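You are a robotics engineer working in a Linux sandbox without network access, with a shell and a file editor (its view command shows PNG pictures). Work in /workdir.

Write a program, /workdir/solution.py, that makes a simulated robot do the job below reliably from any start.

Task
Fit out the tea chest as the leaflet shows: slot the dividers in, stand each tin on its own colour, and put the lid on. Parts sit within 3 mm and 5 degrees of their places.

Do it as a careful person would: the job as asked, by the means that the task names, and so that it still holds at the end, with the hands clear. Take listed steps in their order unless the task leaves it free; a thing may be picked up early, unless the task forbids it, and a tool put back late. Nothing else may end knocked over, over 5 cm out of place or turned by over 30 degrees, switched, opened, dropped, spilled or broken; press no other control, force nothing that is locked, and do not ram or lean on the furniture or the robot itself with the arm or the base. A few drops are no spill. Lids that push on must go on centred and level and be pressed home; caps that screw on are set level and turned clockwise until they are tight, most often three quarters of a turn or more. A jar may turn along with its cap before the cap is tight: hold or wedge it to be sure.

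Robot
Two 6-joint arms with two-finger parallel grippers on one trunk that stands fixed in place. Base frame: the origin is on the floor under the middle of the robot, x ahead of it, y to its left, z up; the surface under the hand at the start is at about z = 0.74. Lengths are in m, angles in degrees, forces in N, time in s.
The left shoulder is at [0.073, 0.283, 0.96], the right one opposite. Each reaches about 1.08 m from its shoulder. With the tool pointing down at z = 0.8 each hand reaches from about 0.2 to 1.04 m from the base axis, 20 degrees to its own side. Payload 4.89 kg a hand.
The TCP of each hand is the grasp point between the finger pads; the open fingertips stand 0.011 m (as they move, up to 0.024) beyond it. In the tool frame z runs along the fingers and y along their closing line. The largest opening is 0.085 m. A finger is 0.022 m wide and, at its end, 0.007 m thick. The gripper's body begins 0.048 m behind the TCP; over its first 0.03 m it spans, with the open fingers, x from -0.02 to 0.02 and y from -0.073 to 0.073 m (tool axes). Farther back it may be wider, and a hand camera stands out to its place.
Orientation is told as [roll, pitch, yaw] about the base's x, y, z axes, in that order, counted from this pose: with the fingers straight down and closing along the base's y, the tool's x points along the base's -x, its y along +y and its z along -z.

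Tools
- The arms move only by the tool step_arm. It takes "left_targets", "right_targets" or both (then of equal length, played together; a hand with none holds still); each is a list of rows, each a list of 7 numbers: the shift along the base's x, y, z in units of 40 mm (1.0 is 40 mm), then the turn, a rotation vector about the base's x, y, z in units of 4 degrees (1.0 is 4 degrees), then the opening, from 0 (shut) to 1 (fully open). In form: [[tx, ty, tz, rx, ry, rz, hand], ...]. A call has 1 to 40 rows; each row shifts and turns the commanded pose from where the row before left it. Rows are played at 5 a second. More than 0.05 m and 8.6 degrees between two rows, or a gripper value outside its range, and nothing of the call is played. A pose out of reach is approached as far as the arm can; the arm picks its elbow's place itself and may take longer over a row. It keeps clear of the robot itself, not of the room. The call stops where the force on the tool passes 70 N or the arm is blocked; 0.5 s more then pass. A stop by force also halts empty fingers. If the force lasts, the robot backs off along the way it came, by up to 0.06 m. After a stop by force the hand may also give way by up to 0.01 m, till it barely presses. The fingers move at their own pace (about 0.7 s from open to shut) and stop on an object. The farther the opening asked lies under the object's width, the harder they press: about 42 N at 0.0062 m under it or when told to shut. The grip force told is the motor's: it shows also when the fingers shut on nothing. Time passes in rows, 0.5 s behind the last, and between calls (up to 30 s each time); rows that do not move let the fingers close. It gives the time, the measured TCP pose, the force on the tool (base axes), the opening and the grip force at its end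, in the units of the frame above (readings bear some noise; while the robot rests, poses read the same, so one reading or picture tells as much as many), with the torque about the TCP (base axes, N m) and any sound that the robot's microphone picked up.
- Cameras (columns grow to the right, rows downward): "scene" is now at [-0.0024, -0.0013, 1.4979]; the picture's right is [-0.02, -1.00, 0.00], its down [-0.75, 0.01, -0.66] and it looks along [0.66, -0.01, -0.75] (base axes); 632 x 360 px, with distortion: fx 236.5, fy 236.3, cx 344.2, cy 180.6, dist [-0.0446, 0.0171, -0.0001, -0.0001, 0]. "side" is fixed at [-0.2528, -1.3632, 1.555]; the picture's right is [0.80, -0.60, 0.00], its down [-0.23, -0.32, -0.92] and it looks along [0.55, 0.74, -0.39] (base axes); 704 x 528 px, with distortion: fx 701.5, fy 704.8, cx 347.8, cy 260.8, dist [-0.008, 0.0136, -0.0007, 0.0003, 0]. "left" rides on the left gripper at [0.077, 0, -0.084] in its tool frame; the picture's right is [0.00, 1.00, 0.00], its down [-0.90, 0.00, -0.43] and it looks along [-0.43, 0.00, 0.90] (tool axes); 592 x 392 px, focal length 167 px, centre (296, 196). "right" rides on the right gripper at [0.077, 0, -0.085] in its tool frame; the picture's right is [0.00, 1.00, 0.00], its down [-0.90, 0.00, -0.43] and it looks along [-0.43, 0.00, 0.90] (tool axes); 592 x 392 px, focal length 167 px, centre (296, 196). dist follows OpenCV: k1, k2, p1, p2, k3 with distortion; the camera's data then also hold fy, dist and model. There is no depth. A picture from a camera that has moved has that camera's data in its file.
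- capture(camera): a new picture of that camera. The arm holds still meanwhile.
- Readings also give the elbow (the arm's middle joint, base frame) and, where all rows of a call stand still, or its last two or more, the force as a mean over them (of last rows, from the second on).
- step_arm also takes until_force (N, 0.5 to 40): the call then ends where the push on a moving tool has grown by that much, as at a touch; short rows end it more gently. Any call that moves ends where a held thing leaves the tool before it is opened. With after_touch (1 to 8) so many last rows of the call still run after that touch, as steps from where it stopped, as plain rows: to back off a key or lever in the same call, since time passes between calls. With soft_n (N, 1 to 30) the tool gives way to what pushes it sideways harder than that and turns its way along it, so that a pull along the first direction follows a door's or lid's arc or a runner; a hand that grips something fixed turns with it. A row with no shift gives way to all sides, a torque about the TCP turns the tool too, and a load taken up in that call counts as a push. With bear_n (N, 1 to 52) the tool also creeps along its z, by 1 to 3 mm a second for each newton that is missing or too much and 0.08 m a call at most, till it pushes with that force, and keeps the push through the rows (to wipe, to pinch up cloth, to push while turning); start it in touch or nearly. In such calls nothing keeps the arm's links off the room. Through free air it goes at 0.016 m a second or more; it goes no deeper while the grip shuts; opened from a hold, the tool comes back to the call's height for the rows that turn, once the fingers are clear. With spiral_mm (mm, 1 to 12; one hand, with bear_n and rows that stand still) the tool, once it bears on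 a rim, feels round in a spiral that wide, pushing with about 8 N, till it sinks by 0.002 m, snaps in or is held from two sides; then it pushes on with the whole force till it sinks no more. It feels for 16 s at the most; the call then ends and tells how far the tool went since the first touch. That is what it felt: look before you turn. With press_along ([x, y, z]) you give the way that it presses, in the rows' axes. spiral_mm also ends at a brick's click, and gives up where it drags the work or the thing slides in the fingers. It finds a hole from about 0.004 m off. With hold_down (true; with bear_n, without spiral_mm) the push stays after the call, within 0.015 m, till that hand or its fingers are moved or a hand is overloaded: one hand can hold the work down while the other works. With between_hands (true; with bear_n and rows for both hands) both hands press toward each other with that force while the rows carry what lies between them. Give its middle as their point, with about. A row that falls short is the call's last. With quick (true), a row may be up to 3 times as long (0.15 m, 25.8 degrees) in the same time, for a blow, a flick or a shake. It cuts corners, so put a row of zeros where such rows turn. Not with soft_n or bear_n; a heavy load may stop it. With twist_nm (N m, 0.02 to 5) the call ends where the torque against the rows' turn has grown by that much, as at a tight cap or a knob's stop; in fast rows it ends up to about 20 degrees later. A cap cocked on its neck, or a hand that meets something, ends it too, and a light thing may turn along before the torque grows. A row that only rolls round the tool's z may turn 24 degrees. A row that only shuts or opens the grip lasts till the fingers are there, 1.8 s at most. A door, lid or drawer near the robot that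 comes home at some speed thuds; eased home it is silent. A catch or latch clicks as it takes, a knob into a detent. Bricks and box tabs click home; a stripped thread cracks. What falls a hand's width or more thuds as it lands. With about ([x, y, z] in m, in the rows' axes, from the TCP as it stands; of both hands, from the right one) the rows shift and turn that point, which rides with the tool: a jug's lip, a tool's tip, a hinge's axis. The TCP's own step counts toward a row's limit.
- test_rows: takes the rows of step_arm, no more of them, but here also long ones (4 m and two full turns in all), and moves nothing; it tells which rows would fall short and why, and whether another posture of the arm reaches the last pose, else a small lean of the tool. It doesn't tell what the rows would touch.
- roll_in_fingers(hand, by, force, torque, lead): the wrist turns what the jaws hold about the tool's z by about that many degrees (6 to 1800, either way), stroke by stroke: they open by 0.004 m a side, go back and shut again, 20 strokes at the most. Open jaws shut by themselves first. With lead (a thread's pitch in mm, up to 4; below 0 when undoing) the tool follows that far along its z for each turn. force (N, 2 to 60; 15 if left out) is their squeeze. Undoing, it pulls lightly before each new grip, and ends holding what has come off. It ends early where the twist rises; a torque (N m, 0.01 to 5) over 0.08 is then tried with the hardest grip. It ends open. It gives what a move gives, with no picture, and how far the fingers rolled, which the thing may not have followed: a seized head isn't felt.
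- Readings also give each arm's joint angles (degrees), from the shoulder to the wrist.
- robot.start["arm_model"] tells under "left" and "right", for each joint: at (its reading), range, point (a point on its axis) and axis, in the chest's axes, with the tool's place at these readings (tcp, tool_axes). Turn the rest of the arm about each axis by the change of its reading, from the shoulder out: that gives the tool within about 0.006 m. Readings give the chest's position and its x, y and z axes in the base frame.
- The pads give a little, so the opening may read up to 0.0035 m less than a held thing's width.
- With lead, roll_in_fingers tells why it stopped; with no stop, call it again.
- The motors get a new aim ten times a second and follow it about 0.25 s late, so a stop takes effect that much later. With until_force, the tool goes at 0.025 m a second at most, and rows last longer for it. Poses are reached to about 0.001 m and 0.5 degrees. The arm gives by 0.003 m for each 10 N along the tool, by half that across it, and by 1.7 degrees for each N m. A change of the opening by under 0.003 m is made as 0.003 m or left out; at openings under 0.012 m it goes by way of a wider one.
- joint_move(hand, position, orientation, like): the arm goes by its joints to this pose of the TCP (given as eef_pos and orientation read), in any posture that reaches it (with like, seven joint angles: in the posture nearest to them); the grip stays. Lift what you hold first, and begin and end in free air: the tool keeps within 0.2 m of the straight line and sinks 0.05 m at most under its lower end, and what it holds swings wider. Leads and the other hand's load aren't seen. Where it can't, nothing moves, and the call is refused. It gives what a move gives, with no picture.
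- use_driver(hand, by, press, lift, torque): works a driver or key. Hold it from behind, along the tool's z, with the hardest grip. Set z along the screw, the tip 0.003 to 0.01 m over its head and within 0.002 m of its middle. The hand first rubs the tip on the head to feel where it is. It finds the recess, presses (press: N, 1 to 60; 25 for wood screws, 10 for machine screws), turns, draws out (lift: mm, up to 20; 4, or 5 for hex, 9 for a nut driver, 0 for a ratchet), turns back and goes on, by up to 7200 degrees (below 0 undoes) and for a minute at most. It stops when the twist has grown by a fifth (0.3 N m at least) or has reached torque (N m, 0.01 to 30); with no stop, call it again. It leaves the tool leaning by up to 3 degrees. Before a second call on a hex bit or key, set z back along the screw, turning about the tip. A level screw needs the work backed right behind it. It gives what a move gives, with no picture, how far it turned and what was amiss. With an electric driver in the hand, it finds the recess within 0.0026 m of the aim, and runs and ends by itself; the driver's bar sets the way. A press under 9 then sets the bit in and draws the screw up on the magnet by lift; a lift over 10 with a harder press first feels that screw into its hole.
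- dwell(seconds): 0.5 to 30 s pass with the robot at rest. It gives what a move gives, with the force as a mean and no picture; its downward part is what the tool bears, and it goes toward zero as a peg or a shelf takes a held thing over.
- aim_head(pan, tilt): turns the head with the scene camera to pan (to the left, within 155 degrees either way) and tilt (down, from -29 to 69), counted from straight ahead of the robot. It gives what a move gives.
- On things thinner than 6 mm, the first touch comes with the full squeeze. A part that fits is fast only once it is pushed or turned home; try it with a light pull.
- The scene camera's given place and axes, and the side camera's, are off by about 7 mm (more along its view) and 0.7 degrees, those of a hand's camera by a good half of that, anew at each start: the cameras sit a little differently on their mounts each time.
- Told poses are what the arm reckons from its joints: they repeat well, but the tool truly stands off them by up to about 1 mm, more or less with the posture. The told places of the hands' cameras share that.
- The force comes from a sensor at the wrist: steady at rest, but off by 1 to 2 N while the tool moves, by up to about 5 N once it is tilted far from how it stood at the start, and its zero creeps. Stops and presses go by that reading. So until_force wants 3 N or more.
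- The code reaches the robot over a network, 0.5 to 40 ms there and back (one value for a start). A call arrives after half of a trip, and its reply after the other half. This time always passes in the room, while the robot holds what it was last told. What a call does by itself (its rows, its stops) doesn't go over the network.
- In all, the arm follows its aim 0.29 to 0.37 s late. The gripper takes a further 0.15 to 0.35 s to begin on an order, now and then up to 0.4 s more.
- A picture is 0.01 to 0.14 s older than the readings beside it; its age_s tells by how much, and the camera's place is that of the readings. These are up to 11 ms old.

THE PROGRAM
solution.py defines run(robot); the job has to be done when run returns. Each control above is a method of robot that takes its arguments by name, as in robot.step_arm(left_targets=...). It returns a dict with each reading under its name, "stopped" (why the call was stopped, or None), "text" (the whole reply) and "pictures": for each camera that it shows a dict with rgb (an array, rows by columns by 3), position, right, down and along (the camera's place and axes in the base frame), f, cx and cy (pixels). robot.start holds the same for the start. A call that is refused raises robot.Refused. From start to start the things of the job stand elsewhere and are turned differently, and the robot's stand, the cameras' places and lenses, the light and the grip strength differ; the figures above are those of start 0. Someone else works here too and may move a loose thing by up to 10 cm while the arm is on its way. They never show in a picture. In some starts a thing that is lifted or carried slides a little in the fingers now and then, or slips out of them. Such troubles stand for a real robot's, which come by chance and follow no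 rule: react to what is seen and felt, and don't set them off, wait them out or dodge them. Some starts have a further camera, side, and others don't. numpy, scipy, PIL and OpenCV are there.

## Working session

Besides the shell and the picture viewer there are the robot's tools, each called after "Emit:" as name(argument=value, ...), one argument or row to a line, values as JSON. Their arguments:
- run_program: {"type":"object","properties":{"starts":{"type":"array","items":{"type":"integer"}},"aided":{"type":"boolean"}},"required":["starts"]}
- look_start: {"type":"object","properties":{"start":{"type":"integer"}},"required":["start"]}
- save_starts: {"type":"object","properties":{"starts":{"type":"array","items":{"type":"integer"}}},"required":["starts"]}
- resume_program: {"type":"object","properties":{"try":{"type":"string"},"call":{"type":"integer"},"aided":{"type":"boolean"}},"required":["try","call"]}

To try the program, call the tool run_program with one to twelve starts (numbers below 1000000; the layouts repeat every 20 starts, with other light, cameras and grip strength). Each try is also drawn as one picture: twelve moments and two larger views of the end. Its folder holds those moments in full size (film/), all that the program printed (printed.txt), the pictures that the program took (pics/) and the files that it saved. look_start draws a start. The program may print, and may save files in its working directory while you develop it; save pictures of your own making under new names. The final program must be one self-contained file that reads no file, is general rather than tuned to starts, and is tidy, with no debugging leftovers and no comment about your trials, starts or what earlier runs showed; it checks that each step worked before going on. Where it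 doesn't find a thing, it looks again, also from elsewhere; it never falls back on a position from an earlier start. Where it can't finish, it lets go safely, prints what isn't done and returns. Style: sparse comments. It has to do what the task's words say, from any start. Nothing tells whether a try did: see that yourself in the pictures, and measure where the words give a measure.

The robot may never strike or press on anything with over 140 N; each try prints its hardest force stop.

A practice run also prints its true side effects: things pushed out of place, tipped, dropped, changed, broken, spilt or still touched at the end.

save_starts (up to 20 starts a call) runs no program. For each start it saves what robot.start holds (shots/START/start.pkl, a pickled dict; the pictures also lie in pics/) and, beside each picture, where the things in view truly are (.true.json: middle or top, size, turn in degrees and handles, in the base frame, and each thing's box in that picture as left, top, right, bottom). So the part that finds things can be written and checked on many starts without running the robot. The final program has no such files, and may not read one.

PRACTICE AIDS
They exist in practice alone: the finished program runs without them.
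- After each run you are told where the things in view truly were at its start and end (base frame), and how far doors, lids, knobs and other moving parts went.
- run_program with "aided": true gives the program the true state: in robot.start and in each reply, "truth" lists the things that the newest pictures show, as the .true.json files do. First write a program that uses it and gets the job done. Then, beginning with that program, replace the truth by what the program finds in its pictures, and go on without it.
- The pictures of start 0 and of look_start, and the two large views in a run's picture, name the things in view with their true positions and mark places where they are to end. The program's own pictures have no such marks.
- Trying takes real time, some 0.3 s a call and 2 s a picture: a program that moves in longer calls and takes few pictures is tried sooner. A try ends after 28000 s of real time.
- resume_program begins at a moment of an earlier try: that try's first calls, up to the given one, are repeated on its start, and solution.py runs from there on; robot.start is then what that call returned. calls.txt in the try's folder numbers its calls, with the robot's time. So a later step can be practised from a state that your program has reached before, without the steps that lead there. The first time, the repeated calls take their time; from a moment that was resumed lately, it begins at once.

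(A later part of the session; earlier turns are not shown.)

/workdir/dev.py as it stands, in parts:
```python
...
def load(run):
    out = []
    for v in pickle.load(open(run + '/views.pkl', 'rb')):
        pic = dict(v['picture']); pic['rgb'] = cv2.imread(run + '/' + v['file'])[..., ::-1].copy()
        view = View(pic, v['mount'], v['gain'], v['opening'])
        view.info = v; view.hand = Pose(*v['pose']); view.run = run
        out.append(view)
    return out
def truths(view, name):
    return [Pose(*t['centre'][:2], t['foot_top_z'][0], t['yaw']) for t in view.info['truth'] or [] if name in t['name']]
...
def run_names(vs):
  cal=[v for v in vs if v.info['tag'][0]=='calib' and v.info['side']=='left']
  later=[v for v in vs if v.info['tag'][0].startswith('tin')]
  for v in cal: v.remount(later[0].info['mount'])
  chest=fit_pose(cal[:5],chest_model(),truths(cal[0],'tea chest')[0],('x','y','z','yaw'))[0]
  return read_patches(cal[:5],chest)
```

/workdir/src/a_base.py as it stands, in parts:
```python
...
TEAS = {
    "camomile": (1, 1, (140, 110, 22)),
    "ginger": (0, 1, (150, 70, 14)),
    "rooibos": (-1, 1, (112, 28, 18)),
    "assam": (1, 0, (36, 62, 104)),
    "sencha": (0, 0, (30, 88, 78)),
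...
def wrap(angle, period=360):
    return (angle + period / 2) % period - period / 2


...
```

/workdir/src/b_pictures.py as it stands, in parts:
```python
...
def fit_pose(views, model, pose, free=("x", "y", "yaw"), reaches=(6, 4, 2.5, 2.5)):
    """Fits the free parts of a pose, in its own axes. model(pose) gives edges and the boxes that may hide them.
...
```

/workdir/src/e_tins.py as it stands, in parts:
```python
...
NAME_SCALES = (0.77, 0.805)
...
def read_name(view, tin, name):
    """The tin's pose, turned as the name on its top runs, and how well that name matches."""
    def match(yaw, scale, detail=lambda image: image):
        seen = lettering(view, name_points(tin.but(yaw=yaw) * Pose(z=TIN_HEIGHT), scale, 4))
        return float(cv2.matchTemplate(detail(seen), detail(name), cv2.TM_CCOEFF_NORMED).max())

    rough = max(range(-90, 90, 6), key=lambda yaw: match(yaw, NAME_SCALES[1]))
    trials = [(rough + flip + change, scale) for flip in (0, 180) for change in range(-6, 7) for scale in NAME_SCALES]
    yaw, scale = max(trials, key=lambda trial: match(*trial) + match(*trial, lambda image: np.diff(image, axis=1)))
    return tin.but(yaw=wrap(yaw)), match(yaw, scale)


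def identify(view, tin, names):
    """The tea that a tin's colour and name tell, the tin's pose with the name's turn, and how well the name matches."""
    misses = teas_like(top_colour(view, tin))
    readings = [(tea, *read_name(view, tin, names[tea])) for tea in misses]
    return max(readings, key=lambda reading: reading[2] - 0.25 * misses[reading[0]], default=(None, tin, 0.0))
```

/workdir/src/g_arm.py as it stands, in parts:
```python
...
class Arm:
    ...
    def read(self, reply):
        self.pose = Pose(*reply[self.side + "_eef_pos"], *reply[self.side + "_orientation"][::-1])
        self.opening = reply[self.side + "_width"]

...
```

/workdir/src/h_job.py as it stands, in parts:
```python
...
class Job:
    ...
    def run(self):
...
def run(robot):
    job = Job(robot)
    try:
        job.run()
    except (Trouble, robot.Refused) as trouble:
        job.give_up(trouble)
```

Emit:
run_program(
  starts=[24,25,26,27,28,29,30,31,32,33],
  aided=true,
)

```text
start 24: the program ran to its end; ended at 880 s after 459 calls; force stops 0; side effects: none; picture: runs/016_start24/film.png
truly, at the start (base frame, m): tea chest middle [0.541, -0.001, 0.761], turned 87.0 degrees; long divider middle [0.538, -0.176, 0.76], turned 8.0 degrees; short divider middle [0.546, -0.231, 0.76], turned 8.0 degrees; long divider middle [0.542, -0.204, 0.76], turned 8.0 degrees; short divider middle [0.549, -0.259, 0.76], turned 8.0 degrees; rooibos tin middle [0.662, 0.176, 0.772], turned -116.0 degrees; ginger tin middle [0.597, 0.347, 0.772], turned -118.0 degrees; camomile tin middle [0.766, 0.267, 0.772], turned -94.0 degrees; mint tin middle [0.59, 0.192, 0.772], turned -84.0 degrees; sencha tin middle [0.746, 0.184, 0.772], turned -118.0 degrees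; assam tin middle [0.675, 0.344, 0.772], turned -67.0 degrees; berry tin middle [0.508, 0.253, 0.768], turned 1.0 degrees; rose tin middle [0.753, 0.34, 0.772], turned -84.0 degrees; oolong tin middle [0.671, 0.266, 0.772], turned -118.0 degrees; glazed lid middle [0.566, -0.379, 0.776], turned -82.0 degrees; cream tray middle [0.671, 0.266, 0.747], turned -93.0 degrees
truly, at the end (base frame, m): tea chest middle [0.541, -0.001, 0.761], turned 87.0 degrees; long divider middle [0.571, -0.002, 0.764], turned 87.0 degrees; short divider middle [0.543, 0.031, 0.764], turned -3.0 degrees; long divider middle [0.513, 0.001, 0.764], turned 87.0 degrees; short divider middle [0.54, -0.031, 0.764], turned -3.0 degrees; rooibos tin middle [0.48, -0.059, 0.776], turned 87.0 degrees; ginger tin middle [0.484, 0.003, 0.776], turned 88.0 degrees; camomile tin middle [0.487, 0.065, 0.776], turned 89.0 degrees; mint tin middle [0.537, -0.061, 0.776], turned 86.0 degrees; sencha tin middle [0.541, -0.001, 0.776], turned 88.0 degrees; assam tin middle [0.546, 0.062, 0.776], turned 87.0 degrees; berry tin middle [0.596, -0.066, 0.776], turned 88.0 degrees; rose tin middle [0.598, -0.003, 0.776], turned 87.0 degrees; oolong tin middle [0.603, 0.057, 0.776], turned 88.0 degrees; glazed lid middle [0.542, -0.001, 0.806], turned -93.0 degrees; black tray middle [0.558, -0.319, 0.747], turned -82.0 degrees
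Stopped: the lid has been moved. Not in place: the lid.
END calls 459 cpu 89

start 25: the program ran to its end; ended at 695 s after 363 calls; force stops 0; side effects: none; picture: runs/016_start25/film.png
truly, at the start (base frame, m): tea chest middle [0.621, 0.028, 0.761], turned -77.0 degrees; long divider middle [0.69, -0.177, 0.76], turned -6.0 degrees; short divider middle [0.685, -0.233, 0.76], turned -6.0 degrees; long divider middle [0.688, -0.205, 0.76], turned -6.0 degrees; short divider middle [0.682, -0.261, 0.76], turned -6.0 degrees; rooibos tin middle [0.509, 0.238, 0.768], turned -103.0 degrees; ginger tin middle [0.579, 0.387, 0.772], turned -115.0 degrees; camomile tin middle [0.735, 0.309, 0.772], turned -64.0 degrees; mint tin middle [0.623, 0.23, 0.772], turned -119.0 degrees; sencha tin middle [0.734, 0.231, 0.772], turned -115.0 degrees; assam tin middle [0.657, 0.387, 0.772], turned -64.0 degrees; berry tin middle [0.579, 0.309, 0.772], turned -98.0 degrees; rose tin middle [0.735, 0.387, 0.772], turned -81.0 degrees; oolong tin middle [0.657, 0.309, 0.772], turned -115.0 degrees; glazed lid middle [0.67, -0.381, 0.776], turned -96.0 degrees; cream tray middle [0.657, 0.309, 0.747], turned -90.0 degrees
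truly, at the end (base frame, m): tea chest middle [0.698, 0.025, 0.761], turned -77.0 degrees; long divider middle [0.67, 0.018, 0.764], turned -77.0 degrees; short divider middle [0.706, -0.005, 0.764], turned 13.0 degrees; long divider middle [0.727, 0.032, 0.764], turned -77.0 degrees; short divider middle [0.691, 0.055, 0.764], turned 13.0 degrees; rooibos tin middle [0.74, 0.099, 0.776], turned -76.0 degrees; ginger tin middle [0.756, 0.039, 0.776], turned -77.0 degrees; camomile tin middle [0.769, -0.021, 0.776], turned -77.0 degrees; mint tin middle [0.684, 0.085, 0.776], turned -77.0 degrees; sencha tin middle [0.699, 0.025, 0.776], turned -77.0 degrees; assam tin middle [0.712, -0.035, 0.776], turned -77.0 degrees; berry tin middle [0.629, 0.071, 0.776], turned -77.0 degrees; rose tin middle [0.642, 0.01, 0.776], turned -77.0 degrees; oolong tin middle [0.658, -0.049, 0.776], turned -76.0 degrees; glazed lid middle [0.699, 0.025, 0.806], turned -77.0 degrees; cream tray middle [0.657, 0.309, 0.747], turned -90.0 degrees
END calls 363 cpu 72

start 26: the program ran to its end; ended at 771 s after 406 calls; force stops 0; side effects: none; picture: runs/016_start26/film.png
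truly, at the start (base frame, m): tea chest middle [0.636, -0.001, 0.761], turned -84.0 degrees; long divider middle [0.661, -0.172, 0.76], turned 2.0 degrees; short divider middle [0.662, -0.228, 0.76], turned 2.0 degrees; long divider middle [0.662, -0.2, 0.76], turned 2.0 degrees; short divider middle [0.663, -0.256, 0.76], turned 2.0 degrees; rooibos tin middle [0.618, 0.224, 0.772], turned -91.0 degrees; ginger tin middle [0.52, 0.368, 0.772], turned -108.0 degrees; camomile tin middle [0.685, 0.311, 0.772], turned -57.0 degrees; mint tin middle [0.54, 0.214, 0.772], turned -74.0 degrees; sencha tin middle [0.688, 0.211, 0.772], turned -42.0 degrees; assam tin middle [0.598, 0.378, 0.772], turned -57.0 degrees; berry tin middle [0.53, 0.291, 0.772], turned -91.0 degrees; rose tin middle [0.675, 0.388, 0.772], turned -74.0 degrees; oolong tin middle [0.608, 0.301, 0.772], turned -108.0 degrees; glazed lid middle [0.667, -0.377, 0.776], turned -88.0 degrees; cream tray middle [0.608, 0.301, 0.747], turned -83.0 degrees
truly, at the end (base frame, m): tea chest middle [0.636, 0.0, 0.761], turned -84.0 degrees; long divider middle [0.607, -0.003, 0.764], turned -84.0 degrees; short divider middle [0.64, -0.031, 0.764], turned 6.0 degrees; long divider middle [0.665, 0.003, 0.764], turned -84.0 degrees; short divider middle [0.632, 0.031, 0.764], turned 6.0 degrees; rooibos tin middle [0.687, 0.067, 0.776], turned -84.0 degrees; ginger tin middle [0.694, 0.005, 0.776], turned -85.0 degrees; camomile tin middle [0.701, -0.056, 0.776], turned -84.0 degrees; mint tin middle [0.629, 0.062, 0.776], turned -83.0 degrees; sencha tin middle [0.636, -0.001, 0.776], turned -83.0 degrees; assam tin middle [0.642, -0.062, 0.776], turned -84.0 degrees; berry tin middle [0.572,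 0.055, 0.776], turned -84.0 degrees; rose tin middle [0.579, -0.006, 0.776], turned -84.0 degrees; oolong tin middle [0.585, -0.068, 0.776], turned -83.0 degrees; glazed lid middle [0.637, 0.0, 0.806], turned -84.0 degrees; cream tray middle [0.608, 0.301, 0.747], turned -83.0 degrees
END calls 406 cpu 72

start 27: the program ran to its end; ended at 639 s after 336 calls; force stops 0; side effects: none; picture: runs/016_start27/film.png
truly, at the start (base frame, m): tea chest middle [0.685, 0.091, 0.761], turned -89.0 degrees; long divider middle [0.715, -0.072, 0.76], turned -2.0 degrees; short divider middle [0.714, -0.128, 0.76], turned -2.0 degrees; long divider middle [0.714, -0.1, 0.76], turned -2.0 degrees; short divider middle [0.713, -0.156, 0.76], turned -2.0 degrees; rooibos tin middle [0.732, 0.281, 0.772], turned -94.0 degrees; ginger tin middle [0.643, 0.43, 0.772], turned -111.0 degrees; camomile tin middle [0.804, 0.364, 0.772], turned -60.0 degrees; mint tin middle [0.655, 0.275, 0.772], turned -77.0 degrees; sencha tin middle [0.81, 0.287, 0.772], turned -111.0 degrees; assam tin middle [0.721, 0.436, 0.772], turned -60.0 degrees; berry tin middle [0.649, 0.353, 0.772], turned -94.0 degrees; rose tin middle [0.799, 0.442, 0.772], turned -77.0 degrees; oolong tin middle [0.727, 0.358, 0.772], turned -111.0 degrees; glazed lid middle [0.709, -0.277, 0.776], turned -92.0 degrees; black tray middle [0.711, -0.217, 0.747], turned -92.0 degrees
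truly, at the end (base frame, m): tea chest middle [0.685, 0.091, 0.761], turned -89.0 degrees; long divider middle [0.656, 0.091, 0.764], turned -89.0 degrees; short divider middle [0.685, 0.123, 0.764], turned 1.0 degrees; long divider middle [0.714, 0.092, 0.764], turned -89.0 degrees; short divider middle [0.686, 0.061, 0.764], turned 1.0 degrees; rooibos tin middle [0.743, 0.155, 0.776], turned -90.0 degrees; ginger tin middle [0.744, 0.091, 0.776], turned -89.0 degrees; camomile tin middle [0.745, 0.03, 0.776], turned -88.0 degrees; mint tin middle [0.684, 0.154, 0.776], turned -89.0 degrees; sencha tin middle [0.686, 0.091, 0.776], turned -90.0 degrees; assam tin middle [0.687, 0.029, 0.776], turned -89.0 degrees; berry tin middle [0.684, 0.398, 0.766], turned -38.0 degrees; rose tin middle [0.627, 0.09, 0.776], turned -90.0 degrees; oolong tin middle [0.629, 0.029, 0.776], turned -90.0 degrees; glazed lid middle [0.71, -0.281, 0.776], turned -92.0 degrees; cream tray middle [0.727, 0.358, 0.747], turned -86.0 degrees
Stopped: the berry tin isn't where it was seen. Not in place: the berry tin, the lid.
END calls 336 cpu 71

start 28: the program ran to its end; ended at 647 s after 338 calls; force stops 0; side effects: none; picture: runs/016_start28/film.png
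truly, at the start (base frame, m): tea chest middle [0.645, 0.034, 0.761], turned -96.0 degrees; long divider middle [0.574, -0.126, 0.76], turned 0.0 degrees; short divider middle [0.574, -0.182, 0.76], turned 0.0 degrees; long divider middle [0.574, -0.154, 0.76], turned 0.0 degrees; short divider middle [0.574, -0.21, 0.76], turned 0.0 degrees; rooibos tin middle [0.679, 0.226, 0.772], turned -72.0 degrees; ginger tin middle [0.575, 0.386, 0.772], turned -104.0 degrees; camomile tin middle [0.743, 0.339, 0.772], turned -53.0 degrees; mint tin middle [0.604, 0.233, 0.772], turned -70.0 degrees; sencha tin middle [0.757, 0.262, 0.772], turned -104.0 degrees; assam tin middle [0.651, 0.401, 0.772], turned -53.0 degrees; berry tin middle [0.568, 0.31, 0.772], turned 30.0 degrees; rose tin middle [0.728, 0.415, 0.772], turned -70.0 degrees; oolong tin middle [0.666, 0.324, 0.772], turned -104.0 degrees; glazed lid middle [0.575, -0.331, 0.776], turned -90.0 degrees; black tray middle [0.574, -0.271, 0.747], turned -90.0 degrees
truly, at the end (base frame, m): tea chest middle [0.645, 0.034, 0.761], turned -96.0 degrees; long divider middle [0.616, 0.037, 0.764], turned 84.0 degrees; short divider middle [0.642, 0.003, 0.764], turned -6.0 degrees; long divider middle [0.674, 0.031, 0.764], turned 84.0 degrees; short divider middle [0.649, 0.064, 0.764], turned -6.0 degrees; rooibos tin middle [0.709, 0.089, 0.776], turned -96.0 degrees; ginger tin middle [0.702, 0.027, 0.776], turned -96.0 degrees; camomile tin middle [0.697, -0.035, 0.776], turned -97.0 degrees; mint tin middle [0.652, 0.096, 0.776], turned -97.0 degrees; sencha tin middle [0.645, 0.033, 0.776], turned -96.0 degrees; assam tin middle [0.639, -0.029, 0.776], turned -97.0 degrees; berry tin middle [0.594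, 0.101, 0.776], turned -95.0 degrees; rose tin middle [0.589, 0.04, 0.776], turned -96.0 degrees; oolong tin middle [0.581, -0.022, 0.776], turned -96.0 degrees; glazed lid middle [0.646, 0.033, 0.806], turned -96.0 degrees; black tray middle [0.574, -0.271, 0.747], turned -90.0 degrees
END calls 338 cpu 66

start 29: the program ran to its end; ended at 646 s after 349 calls; force stops 0; side effects: none; picture: runs/016_start29/film.png
truly, at the start (base frame, m): tea chest middle [0.655, 0.007, 0.761], turned -96.0 degrees; long divider middle [0.634, -0.168, 0.76], turned 0.0 degrees; short divider middle [0.633, -0.224, 0.76], turned 0.0 degrees; long divider middle [0.634, -0.196, 0.76], turned 0.0 degrees; short divider middle [0.633, -0.252, 0.76], turned 0.0 degrees; rooibos tin middle [0.688, 0.206, 0.772], turned -94.0 degrees; ginger tin middle [0.599, 0.356, 0.772], turned -111.0 degrees; camomile tin middle [0.778, 0.287, 0.772], turned -121.0 degrees; mint tin middle [0.59, 0.187, 0.772], turned -44.0 degrees; sencha tin middle [0.766, 0.212, 0.772], turned -111.0 degrees; assam tin middle [0.677, 0.362, 0.772], turned -60.0 degrees; berry tin middle [0.604, 0.278, 0.772], turned -94.0 degrees; rose tin middle [0.754, 0.367, 0.772], turned -77.0 degrees; oolong tin middle [0.682, 0.284, 0.772], turned -111.0 degrees; glazed lid middle [0.632, -0.373, 0.776], turned -90.0 degrees; cream tray middle [0.682, 0.284, 0.747], turned -86.0 degrees
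truly, at the end (base frame, m): tea chest middle [0.655, 0.007, 0.761], turned -96.0 degrees; long divider middle [0.626, 0.01, 0.764], turned 84.0 degrees; short divider middle [0.652, -0.024, 0.764], turned -6.0 degrees; long divider middle [0.684, 0.004, 0.764], turned 84.0 degrees; short divider middle [0.658, 0.038, 0.764], turned -6.0 degrees; rooibos tin middle [0.718, 0.062, 0.776], turned -96.0 degrees; ginger tin middle [0.713, 0.0, 0.776], turned -97.0 degrees; camomile tin middle [0.706, -0.061, 0.776], turned -96.0 degrees; mint tin middle [0.662, 0.07, 0.776], turned -97.0 degrees; sencha tin middle [0.655, 0.007, 0.776], turned -96.0 degrees; assam tin middle [0.648, -0.054, 0.776], turned -96.0 degrees; berry tin middle [0.605, 0.075, 0.776], turned -96.0 degrees; rose tin middle [0.597, 0.014, 0.776], turned -97.0 degrees; oolong tin middle [0.591, -0.049, 0.776], turned -96.0 degrees; glazed lid middle [0.655, 0.008, 0.806], turned -96.0 degrees; black tray middle [0.633, -0.313, 0.747], turned -90.0 degrees
END calls 349 cpu 64

start 30: the program ran to its end; ended at 761 s after 402 calls; force stops 0; side effects: none; picture: runs/016_start30/film.png
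truly, at the start (base frame, m): tea chest middle [0.653, 0.104, 0.761], turned -93.0 degrees; long divider middle [0.712, -0.076, 0.76], turned 2.0 degrees; short divider middle [0.714, -0.132, 0.76], turned 2.0 degrees; long divider middle [0.713, -0.104, 0.76], turned 2.0 degrees; short divider middle [0.714, -0.16, 0.76], turned 2.0 degrees; rooibos tin middle [0.673, 0.285, 0.772], turned 157.0 degrees; ginger tin middle [0.572, 0.451, 0.772], turned -109.0 degrees; camomile tin middle [0.735, 0.388, 0.772], turned -58.0 degrees; mint tin middle [0.587, 0.295, 0.772], turned -75.0 degrees; sencha tin middle [0.743, 0.31, 0.772], turned -109.0 degrees; assam tin middle [0.65, 0.458, 0.772], turned -58.0 degrees; berry tin middle [0.58, 0.373, 0.772], turned -92.0 degrees; rose tin middle [0.727, 0.466, 0.772], turned -75.0 degrees; oolong tin middle [0.657, 0.38, 0.772], turned -109.0 degrees; glazed lid middle [0.718, -0.281, 0.776], turned -88.0 degrees; cream tray middle [0.657, 0.38, 0.747], turned -84.0 degrees
truly, at the end (base frame, m): tea chest middle [0.653, 0.104, 0.761], turned -93.0 degrees; long divider middle [0.624, 0.106, 0.764], turned 87.0 degrees; short divider middle [0.651, 0.073, 0.764], turned -3.0 degrees; long divider middle [0.682, 0.103, 0.764], turned 87.0 degrees; short divider middle [0.654, 0.135, 0.764], turned -3.0 degrees; rooibos tin middle [0.715, 0.164, 0.776], turned -92.0 degrees; ginger tin middle [0.712, 0.101, 0.776], turned -93.0 degrees; camomile tin middle [0.707, 0.04, 0.776], turned -93.0 degrees; mint tin middle [0.656, 0.166, 0.776], turned -93.0 degrees; sencha tin middle [0.653, 0.105, 0.776], turned -93.0 degrees; assam tin middle [0.65, 0.042, 0.776], turned -93.0 degrees; berry tin middle [0.598, 0.17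, 0.776], turned -94.0 degrees; rose tin middle [0.596, 0.107, 0.776], turned -94.0 degrees; oolong tin middle [0.592, 0.046, 0.776], turned -93.0 degrees; glazed lid middle [0.654, 0.105, 0.806], turned -93.0 degrees; cream tray middle [0.657, 0.38, 0.747], turned -84.0 degrees
END calls 402 cpu 73

start 31: the program ran to its end; ended at 666 s after 353 calls; force stops 0; side effects: none; picture: runs/016_start31/film.png
truly, at the start (base frame, m): tea chest middle [0.517, 0.108, 0.761], turned -102.0 degrees; long divider middle [0.639, -0.092, 0.76], turned -7.0 degrees; short divider middle [0.632, -0.148, 0.76], turned -7.0 degrees; long divider middle [0.636, -0.12, 0.76], turned -7.0 degrees; short divider middle [0.629, -0.175, 0.76], turned -7.0 degrees; rooibos tin middle [0.603, 0.302, 0.772], turned -100.0 degrees; ginger tin middle [0.528, 0.469, 0.772], turned -116.0 degrees; camomile tin middle [0.698, 0.388, 0.772], turned 18.0 degrees; mint tin middle [0.504, 0.305, 0.772], turned -31.0 degrees; sencha tin middle [0.67, 0.294, 0.772], turned -168.0 degrees; assam tin middle [0.606, 0.467, 0.772], turned -65.0 degrees; berry tin middle [0.526, 0.391, 0.772], turned -99.0 degrees; rose tin middle [0.684, 0.465, 0.772], turned -82.0 degrees; oolong tin middle [0.604, 0.389, 0.772], turned -116.0 degrees; glazed lid middle [0.614, -0.295, 0.776], turned -97.0 degrees; cream tray middle [0.604, 0.389, 0.747], turned -91.0 degrees
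truly, at the end (base frame, m): tea chest middle [0.517, 0.108, 0.761], turned -102.0 degrees; long divider middle [0.489, 0.114, 0.764], turned 78.0 degrees; short divider middle [0.523, 0.138, 0.764], turned -12.0 degrees; long divider middle [0.546, 0.102, 0.764], turned 78.0 degrees; short divider middle [0.511, 0.077, 0.764], turned -12.0 degrees; rooibos tin middle [0.586, 0.157, 0.776], turned -101.0 degrees; ginger tin middle [0.575, 0.095, 0.776], turned -101.0 degrees; camomile tin middle [0.562, 0.036, 0.776], turned -101.0 degrees; mint tin middle [0.53, 0.169, 0.776], turned -102.0 degrees; sencha tin middle [0.519, 0.107, 0.776], turned -103.0 degrees; assam tin middle [0.504, 0.047, 0.776], turned -103.0 degrees; berry tin middle [0.473, 0.18, 0.776], turned -101.0 degrees; rose tin middle [0.46, 0.119, 0.776], turned -102.0 degrees; oolong tin middle [0.448, 0.059, 0.776], turned -102.0 degrees; glazed lid middle [0.518, 0.108, 0.806], turned -102.0 degrees; cream tray middle [0.604, 0.389, 0.747], turned -91.0 degrees
END calls 353 cpu 66

start 32: the program ran to its end; ended at 702 s after 372 calls; force stops 0; side effects: none; picture: runs/016_start32/film.png
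truly, at the start (base frame, m): tea chest middle [0.57, 0.011, 0.761], turned -92.0 degrees; long divider middle [0.647, -0.172, 0.76], turned 3.0 degrees; short divider middle [0.65, -0.228, 0.76], turned 3.0 degrees; long divider middle [0.649, -0.2, 0.76], turned 3.0 degrees; short divider middle [0.651, -0.256, 0.76], turned 3.0 degrees; rooibos tin middle [0.631, 0.189, 0.772], turned -99.0 degrees; ginger tin middle [0.557, 0.347, 0.772], turned -116.0 degrees; camomile tin middle [0.711, 0.266, 0.772], turned -65.0 degrees; mint tin middle [0.553, 0.191, 0.772], turned -82.0 degrees; sencha tin middle [0.705, 0.167, 0.772], turned -46.0 degrees; assam tin middle [0.635, 0.345, 0.772], turned -65.0 degrees; berry tin middle [0.555, 0.269, 0.772], turned -99.0 degrees; rose tin middle [0.713, 0.344, 0.772], turned -82.0 degrees; oolong tin middle [0.633, 0.267, 0.772], turned -116.0 degrees; glazed lid middle [0.657, -0.377, 0.776], turned -87.0 degrees; cream tray middle [0.633, 0.267, 0.747], turned -91.0 degrees
truly, at the end (base frame, m): tea chest middle [0.57, 0.011, 0.761], turned -92.0 degrees; long divider middle [0.542, 0.012, 0.764], turned 88.0 degrees; short divider middle [0.57, -0.02, 0.764], turned -2.0 degrees; long divider middle [0.6, 0.011, 0.764], turned 88.0 degrees; short divider middle [0.572, 0.043, 0.764], turned -2.0 degrees; rooibos tin middle [0.632, 0.071, 0.776], turned -91.0 degrees; ginger tin middle [0.628, 0.009, 0.776], turned -92.0 degrees; camomile tin middle [0.626, -0.053, 0.776], turned -92.0 degrees; mint tin middle [0.572, 0.074, 0.776], turned -91.0 degrees; sencha tin middle [0.571, 0.011, 0.776], turned -92.0 degrees; assam tin middle [0.569, -0.05, 0.776], turned -92.0 degrees; berry tin middle [0.515, 0.075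, 0.776], turned -92.0 degrees; rose tin middle [0.512, 0.013, 0.776], turned -91.0 degrees; oolong tin middle [0.512, -0.049, 0.776], turned -92.0 degrees; glazed lid middle [0.571, 0.012, 0.806], turned -92.0 degrees; cream tray middle [0.633, 0.267, 0.747], turned -91.0 degrees
END calls 372 cpu 65

start 33: the program ran to its end; ended at 711 s after 371 calls; force stops 0; side effects: none; picture: runs/016_start33/film.png
truly, at the start (base frame, m): tea chest middle [0.612, -0.02, 0.761], turned -99.0 degrees; long divider middle [0.643, -0.207, 0.76], turned -12.0 degrees; short divider middle [0.632, -0.262, 0.76], turned -12.0 degrees; long divider middle [0.638, -0.235, 0.76], turned -12.0 degrees; short divider middle [0.626, -0.29, 0.76], turned -12.0 degrees; rooibos tin middle [0.628, 0.19, 0.772], turned -93.0 degrees; ginger tin middle [0.536, 0.338, 0.772], turned -110.0 degrees; camomile tin middle [0.699, 0.275, 0.772], turned -59.0 degrees; mint tin middle [0.551, 0.183, 0.772], turned -76.0 degrees; sencha tin middle [0.457, 0.155, 0.768], turned 73.0 degrees; assam tin middle [0.614, 0.345, 0.772], turned -59.0 degrees; berry tin middle [0.543, 0.26, 0.772], turned -93.0 degrees; rose tin middle [0.691, 0.353, 0.772], turned -76.0 degrees; oolong tin middle [0.621, 0.268, 0.772], turned -110.0 degrees; glazed lid middle [0.601, -0.408, 0.776], turned -102.0 degrees; black tray middle [0.614, -0.349, 0.747], turned -102.0 degrees
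truly, at the end (base frame, m): tea chest middle [0.612, -0.02, 0.761], turned -99.0 degrees; long divider middle [0.584, -0.016, 0.764], turned 81.0 degrees; short divider middle [0.608, -0.051, 0.764], turned -9.0 degrees; long divider middle [0.641, -0.025, 0.764], turned 81.0 degrees; short divider middle [0.617, 0.01, 0.764], turned -9.0 degrees; rooibos tin middle [0.68, 0.03, 0.776], turned -99.0 degrees; ginger tin middle [0.67, -0.03, 0.776], turned -99.0 degrees; camomile tin middle [0.659, -0.09, 0.776], turned -99.0 degrees; mint tin middle [0.623, 0.041, 0.776], turned -103.0 degrees; sencha tin middle [0.613, -0.02, 0.776], turned -99.0 degrees; assam tin middle [0.602, -0.08, 0.776], turned -99.0 degrees; berry tin middle [0.543, 0.26, 0.772], turned -93.0 degrees; rose tin middle [0.556, -0.011, 0.776], turned -99.0 degrees; oolong tin middle [0.546, -0.072, 0.776], turned -99.0 degrees; glazed lid middle [0.6, -0.412, 0.776], turned -102.0 degrees; black tray middle [0.614, -0.349, 0.747], turned -102.0 degrees
Stopped: the rose tin isn't to be seen. Not in place: the rose tin, the berry tin, the lid.
END calls 371 cpu 66
```

```bash
cd /workdir && python3 dig.py runs/016_* | grep -v "NOTE knob" | cut -c1-210
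```

```text
== runs/016_start24
      59 r 16r [0.5444, -0.1628, 0.8621] [0.0, -0.2, 13.5] w 0.0 17.7 F [-0.1, -0.4, 0.0] [0.05, -0.01, -0.01] stopped in row 4 (right hand): the held thing left the tool; the commanded pose is now the measured
   [59 123s] SETBACK a part slipped out of the right hand
   [80 162s] short of home 0.0163
   [82 165s] short of home 0.0159
   [84 168s] short of home 0.0163
   [87 173s] short of home 0.0161
   [89 176s] NOTE divider not home
      173 l 30r [0.7237, 0.2352, 0.8865] [0.1, 0.2, 26.8] w 0.008 2.0 F [1.1, -0.2, -0.4] [0.03, 0.17, 0.0] stopped in row 8 (left hand): the held thing left the tool; the commanded pose is now the measured one
   [173 348s] SETBACK a part slipped out of the left hand
   slide at 191 ('camomile tin', array([ -0.4,  -0.1, -33.1]), 1.0) -> ('camomile tin', array([ -1. ,   0.6, -38.9]), 0.0)
   [198 397s] short of home 0.0046
   slide at 382 ('berry tin', array([ -2. ,   0.5, -33.8]), 0.0) -> ('berry tin', array([ -1.6,  -0.2, -36.7]), 0.0)
   [385 753s] short of home 0.0037
   slide at 418 ('glazed lid', array([ -0.6,  -0.2, -36. ]), 0.0) -> ('glazed lid', array([  0.3,  -1.1, -38.7]), 1.0)
   slide at 421 ('glazed lid', array([ -0.2,  -1. , -39.4]), 1.0) -> ('glazed lid', array([ -1.5,  -0.2, -31.6]), 0.0)
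   [421 816s] short of home 0.0055
   [425 821s] SETBACK the lid doesn't sit home
      435 r 3r [0.5416, -0.0003, 0.8924] [0.1, -0.1, -2.4] w 0.0 16.9 F [-0.2, 0.0, 0.0] [-0.01, 0.0, -0.01] stopped in row 3 (right hand): the held thing left the tool; the commanded pose is now the measured o
   [435 838s] SETBACK a part slipped out of the right hand
   [444 852s] SETBACK the lid has been moved
   [449 862s] SETBACK the lid has been moved
   [454 872s] SETBACK the lid has been moved
   checks cam:0.9/2 gin:1.6/1 roo:0.6/-0 ass:1.4/-0 sen:1.7/-0 sen:0.4/1 min:1.1/-5 min:1.2/-0 ool:1.5/1 ros:1.2/1 ber:3.4/-0 ber:0.3/1 lid:0.4/5
   true 1.2/2 1.3/1 0.9/0 2.1/0 0.0/1 2.1/-1 1.2/1 1.4/0 0.3/1
== runs/016_start25
   [13 28s] SETBACK the views of the chest don't agree
   checks cam:0.8/1 gin:1.0/-0 roo:0.6/-0 ass:1.5/-0 sen:0.6/-0 min:0.4/-0 ool:0.9/1 ros:0.6/-0 ber:1.3/-0 lid:0.5/0
   true 1.5/0 1.1/0 0.8/1 0.4/0 1.0/0 0.4/0 2.6/1 2.0/0 2.0/0
== runs/016_start26
      38 r 17r [0.6646, -0.1908, 0.8604] [-0.1, -0.2, -2.4] w 0.0 29.1 F [-0.3, -0.1, 0.2] [0.03, -0.06, -0.01] stopped in row 4 (right hand): the held thing left the tool; the commanded pose is now the measure
   [38 78s] SETBACK a part slipped out of the right hand
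   slide at 187 ('ginger tin', array([  2.2,  -0.5, -34.7]), 0.0) -> ('ginger tin', array([  1.7,  -0.4, -40.8]), 0.0)
   [194 386s] short of home 0.0051
   slide at 351 ('berry tin', array([ -2.6,  -0.4, -33.9]), 0.0) -> ('berry tin', array([ -2.1,   0.2, -36.6]), 0.0)
   [357 682s] short of home 0.0024
   checks cam:0.9/-1 gin:0.4/-1 roo:0.5/-0 ass:1.9/-0 ass:0.3/-0 sen:0.6/-0 min:1.0/-0 ool:0.8/1 ros:2.0/-0 ros:0.4/-0 ber:2.0/0 ber:0.6/-0 lid:0.4/0
   true 0.9/0 1.1/-1 0.8/0 0.6/0 1.0/1 0.6/1 0.3/1 0.7/0 0.6/0
== runs/016_start27
   slide at 289 ('rose tin', array([ -0.6,  -0.4, -32.5]), 0.0) -> ('rose tin', array([ -0. ,  -0.8, -36.1]), 0.0)
   [294 564s] short of home 0.0033
      307 l 15r [0.6459, 0.319, 0.8844] [0.2, 0.0, -34.3] w 0.0158 1.5 F [0.4, -0.5, 0.3] [0.09, 0.04, 0.04] stopped in row 6 (left hand): the held thing left the tool; the commanded pose is now the measured on
   [307 587s] SETBACK a part slipped out of the left hand
   [315 598s] SETBACK the berry tin isn't where it was seen
   [322 611s] SETBACK the berry tin isn't where it was seen
   [327 622s] SETBACK the berry tin isn't where it was seen
   [332 632s] SETBACK the berry tin isn't where it was seen
   checks cam:0.1/2 gin:1.2/-0 roo:0.8/-0 ass:0.4/-0 sen:0.4/-0 min:0.2/-0 ool:1.7/-5 ool:0.1/-0 ros:0.2/-0
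== runs/016_start28
      336 r 2r [0.6449, 0.0328, 0.9057] [0.0, -0.1, -0.1] w 0.004 0.0 F [0.0, 1.0, -0.6] [-0.14, 0.02, 0.0] stopped in row 2 (right hand): the held thing left the tool; the commanded pose is now the measured on
   checks cam:1.0/-0 gin:0.7/0 roo:0.4/-0 ass:0.9/-0 sen:0.7/-0 min:0.9/-0 ool:0.3/-0 ros:1.3/1 ber:0.8/1 lid:0.3/0
   true 1.5/-1 1.2/0 0.6/0 1.4/-1 1.0/0 0.6/-1 0.4/0 1.7/0 0.8/1
== runs/016_start29
   checks cam:0.4/0 gin:1.2/-2 roo:1.2/0 ass:0.4/0 sen:0.5/0 min:1.2/0 ool:0.6/0 ros:1.3/-1 ber:1.0/0 lid:0.7/-0
   true 0.3/0 1.0/-1 1.3/0 0.8/0 0.0/0 1.4/-1 0.4/0 1.0/-1 1.2/0
== runs/016_start30
   [262 505s] SETBACK the mint tin has been moved
      377 r 3r [0.7181, -0.2837, 0.8319] [0.0, 0.1, 2.5] w 0.0 21.3 F [0.0, -0.2, -0.2] [0.04, -0.03, 0.0] stopped in row 3 (right hand): the held thing left the tool; the commanded pose is now the measured one
   [377 714s] SETBACK a part slipped out of the right hand
      400 r 2r [0.6542, 0.1054, 0.9107] [0.0, -0.2, -0.1] w 0.004 0.0 F [-0.9, 0.1, -0.5] [0.0, -0.14, -0.02] stopped in row 2 (right hand): the held thing left the tool; the commanded pose is now the measured 
   checks cam:0.6/-0 gin:0.4/-0 roo:0.8/1 ass:1.0/-3 ass:0.5/-3 ass:0.7/0 sen:0.4/0 min:0.9/-1 ool:0.2/-5 ool:0.1/-0 ros:0.7/-0 ber:0.9/-1 lid:0.8/0
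   true 1.2/0 1.1/0 1.4/1 0.3/0 1.0/0 0.3/0 0.9/0 0.9/-1 1.1/-1
== runs/016_start31
   checks cam:1.9/-0 cam:0.6/1 gin:1.3/1 roo:1.0/1 ass:1.1/-0 sen:1.4/-0 min:0.5/-0 ool:0.2/-0 ros:0.6/-0 ber:1.2/1 lid:0.7/0
   true 1.4/1 1.6/1 0.7/1 0.4/-1 2.2/-1 0.4/0 0.7/0 1.1/0 0.7/1
== runs/016_start32
   checks cam:1.2/-0 gin:1.0/-0 roo:1.3/1 ass:0.4/-0 sen:0.2/-0 min:0.4/-0 ool:1.7/1 ool:0.4/-0 ros:0.3/1 ber:1.6/-0 ber:1.0/-0 lid:0.7/0
   true 0.2/0 0.0/0 1.9/1 1.5/0 1.0/0 1.1/1 2.1/0 0.0/1 0.8/0
== runs/016_start33
   [335 652s] SETBACK the rose tin isn't in the middle of its cell
   [339 659s] SETBACK the rose tin isn't where it was seen
   [348 675s] SETBACK the rose tin isn't to be seen
   [357 689s] SETBACK the rose tin isn't to be seen
   [366 703s] SETBACK the rose tin isn't to be seen
   checks cam:1.2/0 gin:0.9/0 roo:1.2/0 ass:1.0/0 sen:0.9/0 min:0.6/3 min:1.0/-4 min:0.1/3 min:0.6/-4 ool:1.9/-1 ool:0.5/0 ros:None
```

```bash
cd /workdir && grep -n "mint\|rose" runs/016_start33/log.txt | grep -v HELD | cut -c1-130 | sed -n 1,60p; python3 - <<'E'
from dev import *
vs=load('runs/016_start33')
print([(v.info['file'],v.info['tag']) for v in vs if len(v.info['tag'])>1 and v.info['tag'][1] in('mint','rose')])
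E
```

```text
395:[229 470s] tin mint mint <551.9 183.4 743.4 | -76.0 0.0 0.0> 1.0 0.9489
398:[231 474s] tin mint mint <551.8 183.7 743.4 | -76.0 0.0 0.0> 0.8611 0.9583
405:      TRUTH mint tin ([0.622, 0.041, 0.854], -100.0, 0)
409:      TRUTH mint tin ([0.622, 0.041, 0.843], -100.0, 0)
412:      TRUTH mint tin ([0.622, 0.041, 0.779], -100.0, 0)
415:      TRUTH mint tin ([0.622, 0.041, 0.781], -100.0, 0)
420:      TRUTH mint tin ([0.622, 0.041, 0.776], -100.0, 0)
427:[245 498s] tin mint mint <623.3 41.9 748.4 | -96.0 0.0 0.0> 0.9722 0.839
428:[245 498s] check mint <-0.5 -0.4 0.0 | 3.4 0.0 0.0>
435:      TRUTH mint tin ([0.622, 0.042, 0.779], -100.0, 0)
438:      TRUTH mint tin ([0.622, 0.042, 0.778], -103.0, 0)
443:      TRUTH mint tin ([0.622, 0.042, 0.776], -103.0, 0)
450:[257 517s] tin mint mint <623.3 42.4 748.4 | -103.0 0.0 0.0> 0.9722 0.9336
451:[257 517s] check mint <-1.0 0.0 0.0 | -3.6 0.0 0.0>
459:      TRUTH mint tin ([0.623, 0.042, 0.78], -103.0, 0)
462:      TRUTH mint tin ([0.622, 0.041, 0.778], -100.0, 0)
467:      TRUTH mint tin ([0.622, 0.041, 0.776], -100.0, 0)
474:[270 538s] tin mint mint <623.1 41.3 748.4 | -96.0 0.0 0.0> 0.9583 0.8363
475:[270 538s] check mint <0.0 0.1 0.0 | 3.4 0.0 0.0>
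482:      TRUTH mint tin ([0.623, 0.041, 0.779], -100.0, 0)
485:      TRUTH mint tin ([0.623, 0.041, 0.778], -103.0, 0)
490:      TRUTH mint tin ([0.623, 0.041, 0.776], -103.0, 0)
497:[282 557s] tin mint mint <623.5 41.8 748.4 | -103.0 0.0 0.0> 0.9861 0.932
498:[282 557s] check mint <-0.5 0.4 0.0 | -3.6 0.0 0.0>
567:[320 623s] tin rose rose <692.5 353.2 743.4 | -76.0 0.0 0.0> 0.9583 0.9625
570:[322 628s] tin rose rose <692.6 353.1 743.4 | -76.0 0.0 0.0> 0.8333 0.9518
577:      TRUTH rose tin ([0.555, -0.011, 0.853], -99.0, 0)
581:      TRUTH rose tin ([0.556, -0.011, 0.842], -99.0, 0)
584:      TRUTH rose tin ([0.556, -0.011, 0.779], -99.0, 0)
589:      TRUTH rose tin ([0.556, -0.011, 0.776], -99.0, 0)
596:[335 652s] tin rose rose <557.3 -10.2 748.4 | -76.0 0.0 0.0> 1.0 0.4971
597:[335 652s] tin rose rose <557.3 -10.2 748.4 | -76.0 0.0 0.0> 1.0 0.4974
598:[335 652s] check rose None
599:[335 652s] SETBACK the rose tin isn't in the middle of its cell
603:[339 659s] tin rose rose <557.0 -10.9 748.4 | -76.0 0.0 0.0> 1.0 0.4968
604:[339 659s] tin rose ginger <670.8 -30.0 748.4 | -99.0 0.0 0.0> 0.9722 0.9296
605:[339 659s] tin rose rooibos <680.3 29.5 748.4 | -99.0 0.0 0.0> 0.9167 0.8926
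606:[339 659s] tin rose berry <563.1 32.2 748.4 | -100.0 0.0 0.0> 0.3889 0.6407
607:[339 659s] tin rose rose <557.0 -10.9 748.4 | -76.0 0.0 0.0> 1.0 0.4967
608:[339 659s] SETBACK the rose tin isn't where it was seen
614:[348 675s] SETBACK the rose tin isn't to be seen
620:[357 689s] SETBACK the rose tin isn't to be seen
626:[366 703s] SETBACK the rose tin isn't to be seen
[('w229_l.png', ('tin first', 'mint')), ('w231_l.png', ('tin pre', 'mint')), ('w236_l.png', ('tin hover', 'mint')), ('w245_l.png', ('tin check', 'mint')), ('w257_l.png', ('tin check', 'mint')), ('w270_l.png', ('tin check', 'mint')), ('w282_l.png', ('tin check', 'mint')), ('w320_l.png', ('tin first', 'rose')), ('w322_l.png', ('tin pre', 'rose')), ('w327_l.png', ('tin hover', 'rose')), ('w335_l.png', ('tin check', 'rose')), ('w339_l.png', ('tin first', 'rose'))]
```

```bash
cd /workdir && python3 - <<'E'
def sub(f,a,b):
    s=open(f).read(); assert s.count(a)==1,(f,a,s.count(a)); open(f,'w').write(s.replace(a,b))
sub('src/e_tins.py','''    rough = max(range(-90, 90, 6), key=lambda yaw: match(yaw, NAME_SCALES[1]))
    trials = [(rough + flip + change, scale) for flip in (0, 180) for change in range(-6, 7) for scale in NAME_SCALES]
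''','''    rough = max(range(0, 360, 5), key=lambda yaw: match(yaw, NAME_SCALES[1]))
    trials = [(rough + flip + change, scale) for flip in (0, 180) for change in range(-5, 6) for scale in NAME_SCALES]
''')
E
cat > t19.py <<'E'
from dev import *
from multiprocessing import Pool
def one(run):
  T=[];vs=load(run)
  try: names=run_names(vs)
  except Exception: return T
  for v in vs:
    tg=v.info['tag']
    if tg[0] not in('tin first','tin check','tin audit','tin pre'): continue
    for k in (TEAS if tg[0]=='tin audit' else [tg[1]]):
      for t in truths(v,k+' tin'):
        if np.hypot(t.x-v.eye[0],t.y-v.eye[1])>.13 or t.z>.75: continue
        p,s=fit_pose([v],tin_model,t,('x','y'),(3,2,2))
        tea,p,m=identify(v,p,names)
        T.append((tg[0],k,tea,round(wrap(p.yaw-t.yaw),1),round(m,2),round(s,2),run[-11:],v.info['n']))
  return T
T=sum(Pool(2).map(one,sys.argv[1:]),[])
for k in sorted({t[0] for t in T}):
  A=np.array([t[3:6] for t in T if t[0]==k]); print(k,len(A),np.percentile(abs(A[:,0]),[50,95,100]),np.percentile(A[:,1],[0,1,5,50]),np.percentile(A[:,2],[0,1,5,50]))
print([t for t in T if t[1]!=t[2] or abs(t[3])>2.5 or t[4]<.8 or t[5]<.55])
E
time python3 t19.py runs/016_* runs/015_*
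```

```text
tin audit 252 [  0.   1. 176.] [0.18   0.26   0.8255 0.92  ] [0.62   0.7002 0.79   0.97  ]
tin check 182 [  0.   1. 176.] [0.18   0.3348 0.8605 0.93  ] [0.72   0.7481 0.81   0.96  ]
tin first 162 [  0.   1. 178.] [0.17   0.2783 0.5445 0.925 ] [0.31   0.3383 0.8205 1.    ]
tin pre 156 [  0.   1. 169.] [0.18  0.304 0.8   0.93 ] [0.49 0.68 0.72 0.9 ]
[('tin first', 'camomile', 'camomile', np.float64(89.0), 0.34, np.float64(1.0), '016_start25', 156), ('tin pre', 'camomile', 'camomile', np.float64(-94.0), 0.34, np.float64(0.85), '016_start25', 159), ('tin check', 'camomile', 'camomile', np.float64(-93.0), 0.35, np.float64(0.88), '016_start25', 174), ('tin first', 'ginger', 'ginger', np.float64(0.0), 0.17, np.float64(0.96), '016_start25', 176), ('tin pre', 'ginger', 'ginger', np.float64(0.0), 0.18, np.float64(0.78), '016_start25', 179), ('tin check', 'ginger', 'ginger', np.float64(175.0), 0.18, np.float64(0.89), '016_start25', 193), ('tin first', 'rooibos', 'rooibos', np.float64(178.0), 0.26, np.float64(0.9), '016_start25', 196), ('tin pre', 'rooibos', 'rooibos', np.float64(-2.0), 0.26, np.float64(0.76), '016_start25', 198), ('tin check', 'rooibos', 'rooibos', np.float64(176.0), 0.27, np.float64(0.89), '016_start25', 213), ('tin first', 'assam', 'assam', np.float64(1.0), 0.43, np.float64(1.0), '016_start25', 215), ('tin pre', 'assam', 'assam', np.float64(2.0), 0.4, np.float64(0.92), '016_start25', 219), ('tin check', 'assam', 'assam', np.float64(2.0), 0.41, np.float64(1.0), '016_start25', 235), ('tin first', 'sencha', 'sencha', np.float64(0.0), 0.63, np.float64(1.0), '016_start25', 237), ('tin pre', 'sencha', 'sencha', np.float64(1.0), 0.63, np.float64(0.94), '016_start25', 240), ('tin check', 'sencha', 'sencha', np.float64(1.0), 0.64, np.float64(1.0), '016_start25',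 253), ('tin first', 'mint', 'mint', np.float64(-1.0), 0.54, np.float64(1.0), '016_start25', 255), ('tin pre', 'mint', 'mint', np.float64(-1.0), 0.54, np.float64(0.92), '016_start25', 257), ('tin check', 'mint', 'mint', np.float64(-1.0), 0.52, np.float64(0.96), '016_start25', 270), ('tin audit', 'camomile', 'camomile', np.float64(85.0), 0.39, np.float64(0.93), '016_start25', 332), ('tin audit', 'ginger', 'ginger', np.float64(0.0), 0.18, np.float64(0.88), '016_start25', 332), ('tin audit', 'rooibos', 'rooibos', np.float64(176.0), 0.26, np.float64(0.89), '016_start25', 332), ('tin audit', 'assam', 'assam', np.float64(2.0), 0.42, np.float64(1.0), '016_start25', 332), ('tin audit', 'sencha', 'sencha', np.float64(1.0), 0.63, np.float64(1.0), '016_start25', 332), ('tin audit', 'mint', 'mint', np.float64(-1.0), 0.53, np.float64(0.97), '016_start25', 332), ('tin audit', 'camomile', 'camomile', np.float64(-93.0), 0.34, np.float64(0.92), '016_start25', 337), ('tin audit', 'ginger', 'ginger', np.float64(-2.0), 0.18, np.float64(0.89), '016_start25', 337), ('tin audit', 'rooibos', 'rooibos', np.float64(176.0), 0.26, np.float64(0.88), '016_start25', 337), ('tin audit', 'assam', 'assam', np.float64(2.0), 0.42, np.float64(0.99), '016_start25', 337), ('tin audit', 'sencha', 'sencha', np.float64(1.0), 0.62, np.float64(1.0), '016_start25', 337), ('tin audit', 'mint', 'mint', np.float64(-1.0), 0.52, np.float64(0.93), '016_start25', 337), ('tin pre', 'mint', 'mint', np.float64(-169.0), 0.37, np.float64(0.49), '016_start26', 276), ('tin first', 'berry', 'oolong', np.float64(92.0), 0.42, np.float64(0.35), '016_start27', 315), ('tin first', 'berry', 'rose', np.float64(-70.0), 0.29, np.float64(0.31), '016_start27', 322), ('tin first', 'berry', 'oolong', np.float64(-99.0), 0.41, np.float64(0.32),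 '016_start27', 327), ('tin first', 'berry', 'oolong', np.float64(85.0), 0.4, np.float64(0.35), '016_start27', 332), ('tin pre', 'camomile', 'camomile', np.float64(-1.0), 0.77, np.float64(0.88), '015_start23', 146)]
real	2m4.772s
user	4m2.987s
sys	0m1.896s
```

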